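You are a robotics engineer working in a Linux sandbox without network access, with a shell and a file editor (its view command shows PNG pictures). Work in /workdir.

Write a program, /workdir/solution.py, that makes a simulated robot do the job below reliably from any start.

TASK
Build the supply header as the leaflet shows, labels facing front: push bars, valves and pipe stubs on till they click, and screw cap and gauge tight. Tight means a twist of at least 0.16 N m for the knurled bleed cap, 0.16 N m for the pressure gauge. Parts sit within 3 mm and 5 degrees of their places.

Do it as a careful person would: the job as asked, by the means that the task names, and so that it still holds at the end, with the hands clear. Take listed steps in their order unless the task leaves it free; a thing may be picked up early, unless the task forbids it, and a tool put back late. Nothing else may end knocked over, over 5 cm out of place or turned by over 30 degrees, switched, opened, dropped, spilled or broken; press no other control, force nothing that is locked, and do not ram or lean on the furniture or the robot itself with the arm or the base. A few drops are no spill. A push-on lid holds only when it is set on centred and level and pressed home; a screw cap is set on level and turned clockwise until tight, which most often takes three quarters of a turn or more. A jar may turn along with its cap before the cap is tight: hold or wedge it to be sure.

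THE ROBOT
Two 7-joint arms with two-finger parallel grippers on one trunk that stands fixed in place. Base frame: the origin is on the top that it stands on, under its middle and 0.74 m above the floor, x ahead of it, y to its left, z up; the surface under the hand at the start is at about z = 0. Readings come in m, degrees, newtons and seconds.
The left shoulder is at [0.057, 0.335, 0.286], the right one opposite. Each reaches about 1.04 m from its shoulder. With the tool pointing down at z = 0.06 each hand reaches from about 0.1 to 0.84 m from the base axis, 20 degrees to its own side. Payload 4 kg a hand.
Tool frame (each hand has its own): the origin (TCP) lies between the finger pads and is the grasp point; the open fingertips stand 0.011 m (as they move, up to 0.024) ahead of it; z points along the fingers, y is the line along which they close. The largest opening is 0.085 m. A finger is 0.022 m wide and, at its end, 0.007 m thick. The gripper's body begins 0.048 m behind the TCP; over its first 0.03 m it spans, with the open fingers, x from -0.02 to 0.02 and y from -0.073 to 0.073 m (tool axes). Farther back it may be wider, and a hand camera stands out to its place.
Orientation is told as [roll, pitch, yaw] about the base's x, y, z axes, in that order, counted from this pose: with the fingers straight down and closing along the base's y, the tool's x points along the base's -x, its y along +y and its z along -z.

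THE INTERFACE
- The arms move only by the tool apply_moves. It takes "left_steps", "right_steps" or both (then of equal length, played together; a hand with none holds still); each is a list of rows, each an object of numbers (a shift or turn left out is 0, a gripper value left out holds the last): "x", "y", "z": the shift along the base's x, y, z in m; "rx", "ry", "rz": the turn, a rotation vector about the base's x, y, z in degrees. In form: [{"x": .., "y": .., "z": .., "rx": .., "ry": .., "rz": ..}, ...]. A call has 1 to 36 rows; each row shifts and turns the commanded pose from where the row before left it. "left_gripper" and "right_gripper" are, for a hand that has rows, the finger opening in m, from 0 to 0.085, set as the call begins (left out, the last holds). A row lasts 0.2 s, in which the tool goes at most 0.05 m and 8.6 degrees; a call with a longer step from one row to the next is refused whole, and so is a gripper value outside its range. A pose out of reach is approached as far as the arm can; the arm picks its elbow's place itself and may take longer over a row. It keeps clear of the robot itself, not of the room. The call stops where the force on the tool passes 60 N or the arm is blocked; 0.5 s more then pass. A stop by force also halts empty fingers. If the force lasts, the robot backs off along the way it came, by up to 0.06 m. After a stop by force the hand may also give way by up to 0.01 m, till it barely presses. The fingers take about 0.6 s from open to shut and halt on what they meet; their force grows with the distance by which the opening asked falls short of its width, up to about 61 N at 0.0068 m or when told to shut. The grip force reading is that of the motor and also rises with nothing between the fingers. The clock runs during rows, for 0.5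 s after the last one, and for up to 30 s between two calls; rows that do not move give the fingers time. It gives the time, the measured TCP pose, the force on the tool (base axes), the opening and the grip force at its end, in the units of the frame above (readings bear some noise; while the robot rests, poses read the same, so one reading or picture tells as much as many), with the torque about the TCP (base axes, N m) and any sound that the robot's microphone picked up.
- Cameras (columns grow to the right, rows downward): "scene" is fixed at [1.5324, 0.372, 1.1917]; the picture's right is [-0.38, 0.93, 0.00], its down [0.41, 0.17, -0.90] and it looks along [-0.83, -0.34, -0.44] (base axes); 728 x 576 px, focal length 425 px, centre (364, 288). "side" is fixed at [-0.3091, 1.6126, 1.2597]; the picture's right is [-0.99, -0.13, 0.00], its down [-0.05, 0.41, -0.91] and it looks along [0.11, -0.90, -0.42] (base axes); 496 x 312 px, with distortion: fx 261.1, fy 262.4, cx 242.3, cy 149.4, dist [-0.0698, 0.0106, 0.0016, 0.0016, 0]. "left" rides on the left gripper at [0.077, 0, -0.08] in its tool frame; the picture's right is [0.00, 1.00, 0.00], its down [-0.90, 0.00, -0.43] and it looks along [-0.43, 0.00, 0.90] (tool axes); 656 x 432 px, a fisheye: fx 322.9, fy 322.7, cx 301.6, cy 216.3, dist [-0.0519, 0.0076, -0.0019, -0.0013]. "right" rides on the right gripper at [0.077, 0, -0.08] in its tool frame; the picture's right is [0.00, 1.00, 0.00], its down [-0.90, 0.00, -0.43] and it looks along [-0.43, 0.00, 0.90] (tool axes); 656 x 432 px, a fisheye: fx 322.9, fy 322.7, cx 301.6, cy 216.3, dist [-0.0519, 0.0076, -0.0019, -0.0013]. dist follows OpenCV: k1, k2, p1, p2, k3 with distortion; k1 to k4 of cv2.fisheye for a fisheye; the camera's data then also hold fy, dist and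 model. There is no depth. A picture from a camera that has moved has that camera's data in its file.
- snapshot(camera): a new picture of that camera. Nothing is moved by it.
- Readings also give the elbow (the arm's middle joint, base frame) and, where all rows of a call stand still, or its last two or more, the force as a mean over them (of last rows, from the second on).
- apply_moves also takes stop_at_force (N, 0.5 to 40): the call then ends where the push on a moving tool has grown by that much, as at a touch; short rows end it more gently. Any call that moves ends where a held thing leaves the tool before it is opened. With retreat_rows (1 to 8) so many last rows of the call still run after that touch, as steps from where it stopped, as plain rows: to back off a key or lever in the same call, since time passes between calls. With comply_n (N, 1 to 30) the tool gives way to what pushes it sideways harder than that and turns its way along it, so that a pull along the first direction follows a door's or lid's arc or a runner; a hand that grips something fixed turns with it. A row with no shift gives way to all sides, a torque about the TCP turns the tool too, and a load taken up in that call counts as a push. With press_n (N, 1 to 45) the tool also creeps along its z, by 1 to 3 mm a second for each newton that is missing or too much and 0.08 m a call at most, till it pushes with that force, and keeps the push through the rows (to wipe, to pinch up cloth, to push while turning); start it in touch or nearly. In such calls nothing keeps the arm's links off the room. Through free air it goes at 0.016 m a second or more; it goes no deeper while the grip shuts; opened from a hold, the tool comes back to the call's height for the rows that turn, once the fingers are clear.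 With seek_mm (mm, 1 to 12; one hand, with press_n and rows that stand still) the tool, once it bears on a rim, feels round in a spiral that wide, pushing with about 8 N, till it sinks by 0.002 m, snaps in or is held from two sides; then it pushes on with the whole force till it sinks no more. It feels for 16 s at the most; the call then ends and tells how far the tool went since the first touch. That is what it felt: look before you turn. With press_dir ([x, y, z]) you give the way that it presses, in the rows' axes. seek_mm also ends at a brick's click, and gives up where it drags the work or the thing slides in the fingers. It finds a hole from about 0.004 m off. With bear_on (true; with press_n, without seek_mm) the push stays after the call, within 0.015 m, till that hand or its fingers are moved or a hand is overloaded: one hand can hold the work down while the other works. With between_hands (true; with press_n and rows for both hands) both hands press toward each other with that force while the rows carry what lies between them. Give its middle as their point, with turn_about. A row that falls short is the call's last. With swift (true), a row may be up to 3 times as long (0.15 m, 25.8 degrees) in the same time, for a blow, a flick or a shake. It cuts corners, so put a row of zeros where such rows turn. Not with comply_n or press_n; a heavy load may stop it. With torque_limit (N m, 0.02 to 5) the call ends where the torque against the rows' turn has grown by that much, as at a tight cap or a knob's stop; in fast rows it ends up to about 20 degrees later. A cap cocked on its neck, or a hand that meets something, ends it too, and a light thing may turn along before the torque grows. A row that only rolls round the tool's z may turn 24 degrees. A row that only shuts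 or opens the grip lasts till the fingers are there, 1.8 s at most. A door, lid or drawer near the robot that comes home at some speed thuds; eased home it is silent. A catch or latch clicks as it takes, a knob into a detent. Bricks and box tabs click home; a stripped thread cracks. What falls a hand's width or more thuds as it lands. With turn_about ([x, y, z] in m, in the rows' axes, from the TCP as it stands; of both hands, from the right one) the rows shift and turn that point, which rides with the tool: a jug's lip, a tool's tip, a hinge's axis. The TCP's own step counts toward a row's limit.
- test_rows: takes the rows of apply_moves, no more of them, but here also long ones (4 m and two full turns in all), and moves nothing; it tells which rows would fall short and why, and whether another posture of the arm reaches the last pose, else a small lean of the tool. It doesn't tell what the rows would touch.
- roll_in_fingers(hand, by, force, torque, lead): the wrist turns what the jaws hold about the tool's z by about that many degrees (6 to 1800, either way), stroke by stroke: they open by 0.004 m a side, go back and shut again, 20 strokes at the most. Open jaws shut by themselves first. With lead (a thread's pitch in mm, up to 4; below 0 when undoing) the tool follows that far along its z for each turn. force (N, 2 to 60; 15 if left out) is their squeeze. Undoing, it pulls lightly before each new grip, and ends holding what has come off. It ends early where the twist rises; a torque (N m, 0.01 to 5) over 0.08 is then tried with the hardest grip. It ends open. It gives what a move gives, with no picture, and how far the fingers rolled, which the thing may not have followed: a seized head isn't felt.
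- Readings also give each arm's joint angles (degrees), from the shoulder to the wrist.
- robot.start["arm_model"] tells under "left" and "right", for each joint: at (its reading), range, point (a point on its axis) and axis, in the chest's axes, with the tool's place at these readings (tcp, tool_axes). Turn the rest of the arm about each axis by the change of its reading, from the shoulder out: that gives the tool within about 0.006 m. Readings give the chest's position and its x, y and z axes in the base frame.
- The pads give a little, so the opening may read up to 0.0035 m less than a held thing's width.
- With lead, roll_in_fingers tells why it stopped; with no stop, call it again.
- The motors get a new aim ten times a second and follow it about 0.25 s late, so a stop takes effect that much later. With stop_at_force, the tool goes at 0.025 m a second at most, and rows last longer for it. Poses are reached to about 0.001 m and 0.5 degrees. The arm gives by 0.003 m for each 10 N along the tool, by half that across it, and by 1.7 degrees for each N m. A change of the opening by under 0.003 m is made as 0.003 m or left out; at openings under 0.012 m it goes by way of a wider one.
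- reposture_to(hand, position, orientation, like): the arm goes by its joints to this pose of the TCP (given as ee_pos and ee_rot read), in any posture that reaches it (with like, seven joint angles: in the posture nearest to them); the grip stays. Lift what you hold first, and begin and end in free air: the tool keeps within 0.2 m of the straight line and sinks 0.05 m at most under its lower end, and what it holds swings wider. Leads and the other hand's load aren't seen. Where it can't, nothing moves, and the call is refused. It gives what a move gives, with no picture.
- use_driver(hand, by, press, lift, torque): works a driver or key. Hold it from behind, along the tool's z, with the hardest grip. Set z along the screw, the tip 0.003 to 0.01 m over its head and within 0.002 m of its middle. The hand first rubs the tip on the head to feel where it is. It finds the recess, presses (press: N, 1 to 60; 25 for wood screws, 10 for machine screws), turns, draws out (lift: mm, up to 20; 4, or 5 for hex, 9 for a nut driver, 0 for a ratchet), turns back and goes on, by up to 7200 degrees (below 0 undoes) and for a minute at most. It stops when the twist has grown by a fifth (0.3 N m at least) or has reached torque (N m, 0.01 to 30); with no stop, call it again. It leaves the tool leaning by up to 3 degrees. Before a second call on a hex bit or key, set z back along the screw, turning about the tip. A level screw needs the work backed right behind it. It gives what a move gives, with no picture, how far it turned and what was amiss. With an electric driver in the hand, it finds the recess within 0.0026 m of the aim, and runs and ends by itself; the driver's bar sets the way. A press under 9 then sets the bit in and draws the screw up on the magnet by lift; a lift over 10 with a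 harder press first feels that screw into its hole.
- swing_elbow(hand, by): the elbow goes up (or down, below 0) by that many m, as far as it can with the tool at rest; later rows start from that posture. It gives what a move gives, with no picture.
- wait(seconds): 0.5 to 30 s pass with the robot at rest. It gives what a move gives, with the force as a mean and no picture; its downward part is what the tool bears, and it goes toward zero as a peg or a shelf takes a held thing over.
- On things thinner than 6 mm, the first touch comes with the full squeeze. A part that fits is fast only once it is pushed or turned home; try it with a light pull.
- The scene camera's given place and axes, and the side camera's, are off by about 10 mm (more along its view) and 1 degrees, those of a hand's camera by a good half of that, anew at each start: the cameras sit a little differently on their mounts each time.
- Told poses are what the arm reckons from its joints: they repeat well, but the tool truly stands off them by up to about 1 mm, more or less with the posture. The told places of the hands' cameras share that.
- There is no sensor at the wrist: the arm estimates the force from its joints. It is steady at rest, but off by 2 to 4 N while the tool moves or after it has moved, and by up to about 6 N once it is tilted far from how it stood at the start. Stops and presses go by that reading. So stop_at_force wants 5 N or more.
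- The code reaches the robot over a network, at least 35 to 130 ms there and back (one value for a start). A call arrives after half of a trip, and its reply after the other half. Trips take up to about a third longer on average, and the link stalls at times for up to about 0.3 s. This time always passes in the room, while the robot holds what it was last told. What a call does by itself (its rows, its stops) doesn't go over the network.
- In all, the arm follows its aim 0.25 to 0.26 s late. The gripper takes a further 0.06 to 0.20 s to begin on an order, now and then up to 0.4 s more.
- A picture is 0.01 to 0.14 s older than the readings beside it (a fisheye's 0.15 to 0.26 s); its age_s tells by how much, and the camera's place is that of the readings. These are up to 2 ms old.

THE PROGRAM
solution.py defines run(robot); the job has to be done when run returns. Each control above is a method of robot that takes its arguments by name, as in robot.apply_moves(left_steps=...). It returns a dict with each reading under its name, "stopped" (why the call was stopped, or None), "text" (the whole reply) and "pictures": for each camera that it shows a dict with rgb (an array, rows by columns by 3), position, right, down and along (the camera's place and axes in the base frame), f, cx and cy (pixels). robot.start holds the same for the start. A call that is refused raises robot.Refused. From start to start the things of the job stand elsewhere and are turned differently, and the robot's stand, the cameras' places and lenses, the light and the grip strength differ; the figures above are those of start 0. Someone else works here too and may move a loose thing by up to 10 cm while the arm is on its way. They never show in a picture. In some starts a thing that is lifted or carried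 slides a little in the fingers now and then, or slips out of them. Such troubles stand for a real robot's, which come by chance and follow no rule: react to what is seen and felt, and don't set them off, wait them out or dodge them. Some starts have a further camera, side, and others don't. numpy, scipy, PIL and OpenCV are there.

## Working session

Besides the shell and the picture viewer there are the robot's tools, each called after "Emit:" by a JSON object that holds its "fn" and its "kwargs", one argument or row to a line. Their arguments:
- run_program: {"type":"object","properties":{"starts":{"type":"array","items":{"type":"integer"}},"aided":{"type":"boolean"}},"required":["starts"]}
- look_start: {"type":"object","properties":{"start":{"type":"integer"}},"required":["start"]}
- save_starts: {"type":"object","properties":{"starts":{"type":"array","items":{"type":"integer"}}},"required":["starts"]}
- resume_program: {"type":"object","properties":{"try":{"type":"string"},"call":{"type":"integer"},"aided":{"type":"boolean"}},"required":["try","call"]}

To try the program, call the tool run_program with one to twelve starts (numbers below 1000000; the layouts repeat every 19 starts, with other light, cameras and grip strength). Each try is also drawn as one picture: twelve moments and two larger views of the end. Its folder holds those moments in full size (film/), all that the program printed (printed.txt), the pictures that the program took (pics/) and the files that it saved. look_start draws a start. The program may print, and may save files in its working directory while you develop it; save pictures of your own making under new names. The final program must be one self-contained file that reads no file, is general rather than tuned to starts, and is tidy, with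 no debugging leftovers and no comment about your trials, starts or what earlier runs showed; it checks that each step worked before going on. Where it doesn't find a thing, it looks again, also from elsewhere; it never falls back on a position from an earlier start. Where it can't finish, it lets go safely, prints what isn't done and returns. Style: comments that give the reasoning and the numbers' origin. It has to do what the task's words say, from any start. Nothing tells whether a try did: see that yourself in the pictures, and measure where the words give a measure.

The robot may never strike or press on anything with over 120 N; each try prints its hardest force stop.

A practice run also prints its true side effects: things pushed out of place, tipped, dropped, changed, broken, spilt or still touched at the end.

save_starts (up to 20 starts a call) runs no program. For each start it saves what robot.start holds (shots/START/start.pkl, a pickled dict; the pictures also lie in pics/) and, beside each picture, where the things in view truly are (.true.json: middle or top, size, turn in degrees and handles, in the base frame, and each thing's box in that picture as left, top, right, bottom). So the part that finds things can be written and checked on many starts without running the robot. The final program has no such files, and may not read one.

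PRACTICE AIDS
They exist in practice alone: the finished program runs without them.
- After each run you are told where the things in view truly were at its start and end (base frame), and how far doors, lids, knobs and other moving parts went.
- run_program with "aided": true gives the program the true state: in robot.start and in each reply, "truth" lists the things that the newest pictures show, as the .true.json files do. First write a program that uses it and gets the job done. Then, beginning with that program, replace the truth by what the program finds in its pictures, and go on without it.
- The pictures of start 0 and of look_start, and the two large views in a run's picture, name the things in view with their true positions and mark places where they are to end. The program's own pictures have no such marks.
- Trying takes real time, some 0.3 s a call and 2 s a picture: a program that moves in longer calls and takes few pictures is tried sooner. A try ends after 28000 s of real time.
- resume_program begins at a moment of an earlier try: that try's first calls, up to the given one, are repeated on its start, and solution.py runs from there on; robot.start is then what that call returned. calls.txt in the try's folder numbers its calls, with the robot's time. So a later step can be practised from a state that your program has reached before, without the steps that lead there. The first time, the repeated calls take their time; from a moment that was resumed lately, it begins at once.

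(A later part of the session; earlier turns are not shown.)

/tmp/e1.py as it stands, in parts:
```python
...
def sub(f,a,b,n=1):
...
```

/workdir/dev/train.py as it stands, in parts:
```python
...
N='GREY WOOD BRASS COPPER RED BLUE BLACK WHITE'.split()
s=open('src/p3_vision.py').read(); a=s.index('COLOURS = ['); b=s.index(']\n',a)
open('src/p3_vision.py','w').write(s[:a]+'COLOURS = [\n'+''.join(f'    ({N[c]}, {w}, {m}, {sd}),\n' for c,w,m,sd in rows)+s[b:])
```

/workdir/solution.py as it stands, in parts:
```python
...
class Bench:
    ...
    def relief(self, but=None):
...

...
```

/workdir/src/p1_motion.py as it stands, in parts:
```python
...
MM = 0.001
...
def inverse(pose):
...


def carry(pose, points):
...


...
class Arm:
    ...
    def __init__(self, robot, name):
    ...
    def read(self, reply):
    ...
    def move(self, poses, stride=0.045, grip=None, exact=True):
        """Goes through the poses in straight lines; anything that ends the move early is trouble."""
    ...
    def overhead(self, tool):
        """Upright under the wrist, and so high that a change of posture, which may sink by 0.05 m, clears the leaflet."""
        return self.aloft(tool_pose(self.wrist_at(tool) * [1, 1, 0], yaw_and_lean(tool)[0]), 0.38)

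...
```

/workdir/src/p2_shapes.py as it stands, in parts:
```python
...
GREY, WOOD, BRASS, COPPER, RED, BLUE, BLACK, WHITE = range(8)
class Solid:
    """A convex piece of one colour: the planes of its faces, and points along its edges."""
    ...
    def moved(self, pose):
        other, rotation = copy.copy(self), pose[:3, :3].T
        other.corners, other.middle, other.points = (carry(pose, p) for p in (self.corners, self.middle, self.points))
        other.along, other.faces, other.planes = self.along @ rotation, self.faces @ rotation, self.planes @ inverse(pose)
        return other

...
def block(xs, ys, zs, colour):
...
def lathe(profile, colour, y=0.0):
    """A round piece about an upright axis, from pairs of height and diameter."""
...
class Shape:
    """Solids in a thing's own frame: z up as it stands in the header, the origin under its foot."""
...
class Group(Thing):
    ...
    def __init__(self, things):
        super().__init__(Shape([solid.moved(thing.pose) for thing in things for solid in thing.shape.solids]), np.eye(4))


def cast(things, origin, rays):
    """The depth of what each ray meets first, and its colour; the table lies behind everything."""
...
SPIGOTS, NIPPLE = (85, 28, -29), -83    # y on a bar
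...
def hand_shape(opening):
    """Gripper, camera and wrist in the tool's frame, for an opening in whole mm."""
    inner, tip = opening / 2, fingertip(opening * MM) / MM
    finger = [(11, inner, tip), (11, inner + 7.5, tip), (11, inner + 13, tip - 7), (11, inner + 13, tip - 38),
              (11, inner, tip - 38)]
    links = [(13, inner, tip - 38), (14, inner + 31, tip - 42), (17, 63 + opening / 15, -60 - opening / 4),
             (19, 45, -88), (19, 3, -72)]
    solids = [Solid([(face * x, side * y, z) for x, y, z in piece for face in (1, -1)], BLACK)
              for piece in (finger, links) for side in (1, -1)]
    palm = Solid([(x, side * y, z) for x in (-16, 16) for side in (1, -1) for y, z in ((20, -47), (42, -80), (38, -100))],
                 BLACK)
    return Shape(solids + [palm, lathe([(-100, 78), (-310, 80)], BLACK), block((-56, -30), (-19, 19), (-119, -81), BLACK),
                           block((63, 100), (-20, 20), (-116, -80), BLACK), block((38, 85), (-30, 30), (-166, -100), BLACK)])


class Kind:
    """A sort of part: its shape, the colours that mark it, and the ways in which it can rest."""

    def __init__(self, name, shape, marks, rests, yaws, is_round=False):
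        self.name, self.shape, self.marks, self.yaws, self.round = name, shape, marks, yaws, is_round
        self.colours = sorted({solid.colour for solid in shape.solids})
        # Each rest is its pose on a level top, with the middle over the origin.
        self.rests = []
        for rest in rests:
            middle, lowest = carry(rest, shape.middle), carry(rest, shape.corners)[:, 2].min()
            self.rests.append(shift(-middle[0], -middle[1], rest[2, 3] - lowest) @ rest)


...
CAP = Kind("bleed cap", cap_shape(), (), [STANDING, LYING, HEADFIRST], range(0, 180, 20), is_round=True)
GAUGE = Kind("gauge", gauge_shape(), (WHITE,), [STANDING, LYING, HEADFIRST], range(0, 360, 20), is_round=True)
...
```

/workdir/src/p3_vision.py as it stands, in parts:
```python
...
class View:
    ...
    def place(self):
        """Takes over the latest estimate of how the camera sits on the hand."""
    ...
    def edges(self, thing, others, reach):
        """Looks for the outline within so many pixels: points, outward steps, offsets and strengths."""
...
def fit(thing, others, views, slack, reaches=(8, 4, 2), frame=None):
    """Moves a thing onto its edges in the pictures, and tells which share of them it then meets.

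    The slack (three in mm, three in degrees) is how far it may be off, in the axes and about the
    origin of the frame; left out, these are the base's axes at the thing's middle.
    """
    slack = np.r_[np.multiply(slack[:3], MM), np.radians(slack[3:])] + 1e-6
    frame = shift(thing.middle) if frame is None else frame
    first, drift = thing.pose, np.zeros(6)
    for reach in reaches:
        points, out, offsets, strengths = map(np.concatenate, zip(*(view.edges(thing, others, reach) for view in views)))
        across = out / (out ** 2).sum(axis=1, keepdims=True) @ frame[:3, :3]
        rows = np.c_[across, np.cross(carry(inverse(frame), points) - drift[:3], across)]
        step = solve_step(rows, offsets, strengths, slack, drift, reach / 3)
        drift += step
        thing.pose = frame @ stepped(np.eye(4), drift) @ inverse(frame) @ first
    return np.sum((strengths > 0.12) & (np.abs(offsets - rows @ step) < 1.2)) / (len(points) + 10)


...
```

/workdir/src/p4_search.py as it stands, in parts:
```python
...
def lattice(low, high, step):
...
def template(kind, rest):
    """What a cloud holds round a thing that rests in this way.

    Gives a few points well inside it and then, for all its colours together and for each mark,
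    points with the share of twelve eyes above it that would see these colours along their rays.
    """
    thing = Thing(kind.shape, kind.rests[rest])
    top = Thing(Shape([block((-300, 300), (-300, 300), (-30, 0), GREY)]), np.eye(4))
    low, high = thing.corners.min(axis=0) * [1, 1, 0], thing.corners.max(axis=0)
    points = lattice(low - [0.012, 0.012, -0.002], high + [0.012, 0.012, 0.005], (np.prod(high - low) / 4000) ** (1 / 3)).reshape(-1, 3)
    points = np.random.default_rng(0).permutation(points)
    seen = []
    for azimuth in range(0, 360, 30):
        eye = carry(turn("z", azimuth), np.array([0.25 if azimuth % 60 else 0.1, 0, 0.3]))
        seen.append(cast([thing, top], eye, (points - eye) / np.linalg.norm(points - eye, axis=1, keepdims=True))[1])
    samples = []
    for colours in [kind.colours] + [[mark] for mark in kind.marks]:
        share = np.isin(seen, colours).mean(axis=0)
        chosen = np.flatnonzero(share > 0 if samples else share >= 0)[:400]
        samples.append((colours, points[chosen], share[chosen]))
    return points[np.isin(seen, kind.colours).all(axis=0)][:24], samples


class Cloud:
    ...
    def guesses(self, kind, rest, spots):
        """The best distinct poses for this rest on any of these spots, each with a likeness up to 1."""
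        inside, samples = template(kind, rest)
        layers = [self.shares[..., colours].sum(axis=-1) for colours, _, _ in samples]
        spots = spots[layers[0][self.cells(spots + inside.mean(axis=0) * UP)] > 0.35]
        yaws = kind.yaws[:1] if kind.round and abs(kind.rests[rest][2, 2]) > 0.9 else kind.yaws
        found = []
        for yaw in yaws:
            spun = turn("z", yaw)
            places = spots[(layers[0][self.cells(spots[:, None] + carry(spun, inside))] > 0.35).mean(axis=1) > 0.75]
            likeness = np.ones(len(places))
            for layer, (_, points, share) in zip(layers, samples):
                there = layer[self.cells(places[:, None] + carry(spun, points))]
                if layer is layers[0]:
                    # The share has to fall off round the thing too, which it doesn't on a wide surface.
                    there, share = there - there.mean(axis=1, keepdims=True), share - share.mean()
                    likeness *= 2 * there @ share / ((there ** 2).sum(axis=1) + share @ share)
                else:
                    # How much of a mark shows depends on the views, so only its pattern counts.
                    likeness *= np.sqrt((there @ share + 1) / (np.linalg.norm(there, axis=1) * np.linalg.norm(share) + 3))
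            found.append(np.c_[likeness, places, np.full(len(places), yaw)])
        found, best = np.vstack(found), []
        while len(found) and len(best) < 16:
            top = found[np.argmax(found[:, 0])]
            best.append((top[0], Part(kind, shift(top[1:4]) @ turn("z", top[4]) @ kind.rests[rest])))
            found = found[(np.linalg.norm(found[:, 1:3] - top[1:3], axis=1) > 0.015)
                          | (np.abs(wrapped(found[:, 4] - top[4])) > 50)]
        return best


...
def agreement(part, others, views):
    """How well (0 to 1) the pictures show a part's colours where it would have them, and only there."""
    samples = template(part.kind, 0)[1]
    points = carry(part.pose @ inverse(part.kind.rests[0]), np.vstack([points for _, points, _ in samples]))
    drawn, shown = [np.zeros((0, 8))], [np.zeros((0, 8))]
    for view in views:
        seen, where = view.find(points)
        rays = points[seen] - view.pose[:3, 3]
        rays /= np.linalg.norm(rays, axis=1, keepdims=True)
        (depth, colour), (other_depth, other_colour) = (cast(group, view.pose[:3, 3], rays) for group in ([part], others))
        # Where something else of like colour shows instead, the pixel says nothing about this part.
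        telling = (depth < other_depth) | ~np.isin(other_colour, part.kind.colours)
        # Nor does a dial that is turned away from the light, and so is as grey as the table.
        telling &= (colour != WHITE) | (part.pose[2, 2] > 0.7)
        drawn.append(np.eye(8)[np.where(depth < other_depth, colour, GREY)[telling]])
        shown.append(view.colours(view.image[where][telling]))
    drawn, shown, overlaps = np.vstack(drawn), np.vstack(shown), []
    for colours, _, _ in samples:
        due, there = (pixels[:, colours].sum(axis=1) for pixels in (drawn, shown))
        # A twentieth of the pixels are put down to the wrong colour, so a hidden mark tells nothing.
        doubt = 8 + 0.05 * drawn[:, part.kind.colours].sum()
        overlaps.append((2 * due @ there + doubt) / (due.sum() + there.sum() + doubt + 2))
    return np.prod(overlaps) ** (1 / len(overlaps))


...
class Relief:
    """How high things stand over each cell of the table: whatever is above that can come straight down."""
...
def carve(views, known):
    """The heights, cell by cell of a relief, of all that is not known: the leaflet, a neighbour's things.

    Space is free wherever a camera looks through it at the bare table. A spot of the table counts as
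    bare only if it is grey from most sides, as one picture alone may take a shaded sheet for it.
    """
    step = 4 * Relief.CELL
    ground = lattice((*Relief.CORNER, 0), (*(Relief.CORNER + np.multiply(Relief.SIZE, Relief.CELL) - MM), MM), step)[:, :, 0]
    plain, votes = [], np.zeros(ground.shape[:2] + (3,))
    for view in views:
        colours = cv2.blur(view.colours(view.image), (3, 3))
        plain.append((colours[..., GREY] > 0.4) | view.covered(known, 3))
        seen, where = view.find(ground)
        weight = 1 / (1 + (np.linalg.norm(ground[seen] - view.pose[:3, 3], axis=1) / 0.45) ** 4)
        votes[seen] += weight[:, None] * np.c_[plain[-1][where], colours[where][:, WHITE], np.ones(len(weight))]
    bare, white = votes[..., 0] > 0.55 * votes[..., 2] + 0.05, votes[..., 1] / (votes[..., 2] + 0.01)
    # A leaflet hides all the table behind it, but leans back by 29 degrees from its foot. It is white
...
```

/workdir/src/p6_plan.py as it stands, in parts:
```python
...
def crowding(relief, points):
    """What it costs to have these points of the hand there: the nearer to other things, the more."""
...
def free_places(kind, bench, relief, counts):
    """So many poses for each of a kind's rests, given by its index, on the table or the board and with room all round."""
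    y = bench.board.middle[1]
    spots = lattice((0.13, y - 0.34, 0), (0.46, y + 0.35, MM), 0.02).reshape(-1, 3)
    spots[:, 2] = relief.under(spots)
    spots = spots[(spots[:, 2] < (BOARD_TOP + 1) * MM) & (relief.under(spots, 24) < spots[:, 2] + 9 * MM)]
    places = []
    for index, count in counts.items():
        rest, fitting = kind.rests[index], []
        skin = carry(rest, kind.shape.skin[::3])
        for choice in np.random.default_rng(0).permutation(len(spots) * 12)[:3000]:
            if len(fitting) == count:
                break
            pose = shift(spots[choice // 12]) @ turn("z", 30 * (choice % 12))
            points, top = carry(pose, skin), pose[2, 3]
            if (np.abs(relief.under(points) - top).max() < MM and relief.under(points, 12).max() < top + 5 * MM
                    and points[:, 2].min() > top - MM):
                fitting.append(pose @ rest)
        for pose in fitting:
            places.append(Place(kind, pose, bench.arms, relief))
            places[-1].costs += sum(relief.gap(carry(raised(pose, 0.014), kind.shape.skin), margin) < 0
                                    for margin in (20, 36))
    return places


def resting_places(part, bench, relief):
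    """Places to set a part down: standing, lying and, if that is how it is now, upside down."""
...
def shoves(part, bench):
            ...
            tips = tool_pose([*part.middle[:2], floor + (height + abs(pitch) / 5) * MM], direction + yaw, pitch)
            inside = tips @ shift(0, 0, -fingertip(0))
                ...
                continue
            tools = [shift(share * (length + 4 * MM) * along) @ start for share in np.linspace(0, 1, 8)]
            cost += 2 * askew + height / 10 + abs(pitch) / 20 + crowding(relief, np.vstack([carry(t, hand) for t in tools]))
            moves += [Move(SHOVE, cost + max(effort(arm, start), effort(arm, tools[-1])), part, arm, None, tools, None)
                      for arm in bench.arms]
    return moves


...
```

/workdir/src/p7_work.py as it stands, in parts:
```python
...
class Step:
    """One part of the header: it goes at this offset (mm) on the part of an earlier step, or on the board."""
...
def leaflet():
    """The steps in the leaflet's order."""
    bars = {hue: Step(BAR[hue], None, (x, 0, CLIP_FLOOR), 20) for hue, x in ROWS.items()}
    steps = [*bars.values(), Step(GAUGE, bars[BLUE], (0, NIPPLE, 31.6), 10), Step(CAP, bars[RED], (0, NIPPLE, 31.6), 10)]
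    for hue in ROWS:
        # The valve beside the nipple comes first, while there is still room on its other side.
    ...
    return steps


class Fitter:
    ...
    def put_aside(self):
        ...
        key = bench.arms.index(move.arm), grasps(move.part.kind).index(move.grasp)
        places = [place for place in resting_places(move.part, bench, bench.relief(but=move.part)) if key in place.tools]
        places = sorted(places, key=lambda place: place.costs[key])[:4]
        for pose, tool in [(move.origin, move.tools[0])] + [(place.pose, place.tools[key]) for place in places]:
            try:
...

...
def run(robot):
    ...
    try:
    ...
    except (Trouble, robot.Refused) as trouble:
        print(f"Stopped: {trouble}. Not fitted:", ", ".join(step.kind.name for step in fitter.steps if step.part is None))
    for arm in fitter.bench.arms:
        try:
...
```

```bash
cd /workdir; cat > /tmp/e21.py <<'EOF'
exec(open('/tmp/e1.py').read().split('# --- motion')[0])
sub('p1_motion.py','"""Upright under the wrist, and so high that a change of posture, which may sink by 0.05 m, clears the leaflet."""',
 '"""Upright under the wrist, so high that a change of posture, which may sink 0.05 m, clears the leaflet."""')
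sub('p2_shapes.py','''        other.along, other.faces, other.planes = self.along @ rotation, self.faces @ rotation, self.planes @ inverse(pose)
''','''        other.along, other.faces = self.along @ rotation, self.faces @ rotation
        other.planes = self.planes @ inverse(pose)
''')
sub('p2_shapes.py','''        super().__init__(Shape([solid.moved(thing.pose) for thing in things for solid in thing.shape.solids]), np.eye(4))
''','''        solids = [solid.moved(thing.pose) for thing in things for solid in thing.shape.solids]
        super().__init__(Shape(solids), np.eye(4))
''')
s=open('/workdir/src/p2_shapes.py').read()
a=s.index('    palm = Solid('); b=s.index('\n\nclass Kind:')
s=s[:a]+'''    palm = ((20, -47), (42, -80), (38, -100))
    solids.append(Solid([(x, side * y, z) for x in (-16, 16) for side in (1, -1) for y, z in palm], BLACK))
    wrist = [lathe([(-100, 78), (-310, 80)], BLACK), block((-56, -30), (-19, 19), (-119, -81), BLACK)]
    camera = [block((63, 100), (-20, 20), (-116, -80), BLACK), block((38, 85), (-30, 30), (-166, -100), BLACK)]
    return Shape(solids + wrist + camera)
'''+s[b:]
open('/workdir/src/p2_shapes.py','w').write(s)
sub('p3_vision.py','''        points, out, offsets, strengths = map(np.concatenate, zip(*(view.edges(thing, others, reach) for view in views)))
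''','''        edges = [view.edges(thing, others, reach) for view in views]
        points, out, offsets, strengths = map(np.concatenate, zip(*edges))
''')
sub('p4_search.py','''    points = lattice(low - [0.012, 0.012, -0.002], high + [0.012, 0.012, 0.005], (np.prod(high - low) / 4000) ** (1 / 3)).reshape(-1, 3)
''','''    step = (np.prod(high - low) / 4000) ** (1 / 3)
    points = lattice(low - [0.012, 0.012, -0.002], high + [0.012, 0.012, 0.005], step).reshape(-1, 3)
''')
sub('p4_search.py','''                    likeness *= np.sqrt((there @ share + 1) / (np.linalg.norm(there, axis=1) * np.linalg.norm(share) + 3))
''','''                    most = np.linalg.norm(there, axis=1) * np.linalg.norm(share)
                    likeness *= np.sqrt((there @ share + 1) / (most + 3))
''')
sub('p4_search.py','''        (depth, colour), (other_depth, other_colour) = (cast(group, view.pose[:3, 3], rays) for group in ([part], others))
''','''        depth, colour = cast([part], view.pose[:3, 3], rays)
        other_depth, other_colour = cast(others, view.pose[:3, 3], rays)
''')
sub('p4_search.py','''    ground = lattice((*Relief.CORNER, 0), (*(Relief.CORNER + np.multiply(Relief.SIZE, Relief.CELL) - MM), MM), step)[:, :, 0]
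''','''    far_corner = Relief.CORNER + np.multiply(Relief.SIZE, Relief.CELL) - MM
    ground = lattice((*Relief.CORNER, 0), (*far_corner, MM), step)[:, :, 0]
''')
sub('p6_plan.py','''"""So many poses for each of a kind's rests, given by its index, on the table or the board and with room all round."""''',
 '''"""So many poses for each of a kind's rests (by its index), on the table or the board, with room all round."""''')
sub('p6_plan.py','''            cost += 2 * askew + height / 10 + abs(pitch) / 20 + crowding(relief, np.vstack([carry(t, hand) for t in tools]))
''','''            cost += 2 * askew + height / 10 + abs(pitch) / 20
            cost += crowding(relief, np.vstack([carry(tool, hand) for tool in tools]))
''')
sub('p7_work.py','''    steps = [*bars.values(), Step(GAUGE, bars[BLUE], (0, NIPPLE, 31.6), 10), Step(CAP, bars[RED], (0, NIPPLE, 31.6), 10)]
''','''    steps = list(bars.values())
    steps += [Step(kind, bars[hue], (0, NIPPLE, 31.6), 10) for kind, hue in ((GAUGE, BLUE), (CAP, RED))]
''')
sub('p7_work.py','''        places = [place for place in resting_places(move.part, bench, bench.relief(but=move.part)) if key in place.tools]
        places = sorted(places, key=lambda place: place.costs[key])[:4]
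''','''        places = resting_places(move.part, bench, bench.relief(but=move.part))
        places = sorted((place for place in places if key in place.tools), key=lambda place: place.costs[key])[:4]
''')
sub('p7_work.py','''        print(f"Stopped: {trouble}. Not fitted:", ", ".join(step.kind.name for step in fitter.steps if step.part is None))
''','''        missing = ", ".join(step.kind.name for step in fitter.steps if step.part is None)
        print(f"Stopped: {trouble}. Not fitted: {missing}.")
''')
EOF
python3 /tmp/e21.py; export OMP_NUM_THREADS=1 OPENBLAS_NUM_THREADS=1; python3 dev/build.py final; awk 'length>120{print FNR": "$0}' solution.py; head -20 dev/lib.py; (timeout 500 python3 dev/mock.py runs/013_start114 runs/013_start116 runs/013_start120 > /tmp/m1.txt 2>&1 &  timeout 500 python3 dev/mock.py runs/016_start145 runs/016_start150 runs/015_start130 > /tmp/m2.txt 2>&1; wait); cat /tmp/m1.txt /tmp/m2.txt
```

```text
2042 lines
import sys,pickle,time,glob,json
sys.path.insert(0,'/workdir/dev')
import cam as oldcam
for f in sorted(glob.glob('/workdir/src/p[0-9]*.py')): exec(compile(open(f).read(),f,'exec'))
exec(open('/workdir/dev/dims.py').read())
class FakeArm:
    def __init__(s,name,mount): s.name=name; s.mount=np.array(mount,float); s.grey=None; s.pose=np.eye(4); s.opening=.085
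def save(n,im): cv2.imwrite(n,np.clip(im,0,255).astype(np.uint8)[...,::-1])
def cropv(v,P,size,n=330):
    d=np.asarray(P)-v.pose[:3,3]; d/=np.linalg.norm(d); ex=np.cross(d,[0,0,1.]); ex/=np.linalg.norm(ex); ey=np.cross(d,ex)
    a,b=np.meshgrid(*[((np.arange(n)+.5)/n-.5)*size]*2)
    uv=v.pixels(P+a[...,None]*ex+b[...,None]*ey).astype(np.float32)
    im=np.clip(cv2.remap(v.image,uv[...,0],uv[...,1],cv2.INTER_CUBIC),0,255).astype(np.uint8)
    eye=v.pose[:3,3]
    def to(Q):
        r=Q-eye; r=r*(np.linalg.norm(P-eye)/(r@d))[:,None]+eye-P
        return (np.c_[r@ex,r@ey]/size+.5)*n-.5
    return im,to
def dots(im,uv,c):
    for p in uv: cv2.circle(im,tuple(int(x) for x in np.round(p*16)),12,c,-1,cv2.LINE_AA,4)
114 0.3 cpu 37 sim 602 RPl bL bR gR cR vL RPl vL vL sL vLU vLU vLU sL RPl sL vLU vL vL vLS vLS vL RPl sL sL sL
116 0.4 cpu 22 sim 620 bL bLS bLT bL gR RPl cL vL vL vL sL sL sL vLU vLU vLU vL vLU vLU vL RPl vL sL RPl vLU sL sL
120 0.1 cpu 44 sim 602 bL bLS bRT bR RPr gL cL vL RPl vLS vL vL sL sL sR vL vL vL sL sL RPl vLU sR RPr
145 0.3 cpu 47 sim 633 bL bR gR cR vL vL vLS RPl vL RPl sL vLU vLU vLU sL sL vLU vL vL vLS vLS vL RPl sL sL sL
150 0.3 cpu 35 sim 636 bL bR gR cR vL vL vLS RPl vL sL sL sL vLU vLU vLU vL vLU vLU vL vLS RPl vL RPl RPl sL vLU sL sL
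130 0.2 cpu 43 sim 574 bL bR gR cR vL RPl vL vLS vLS RPl vL sL sL sL vL vL vLS vL RPl sL sL RPl RPl vRU sL
```

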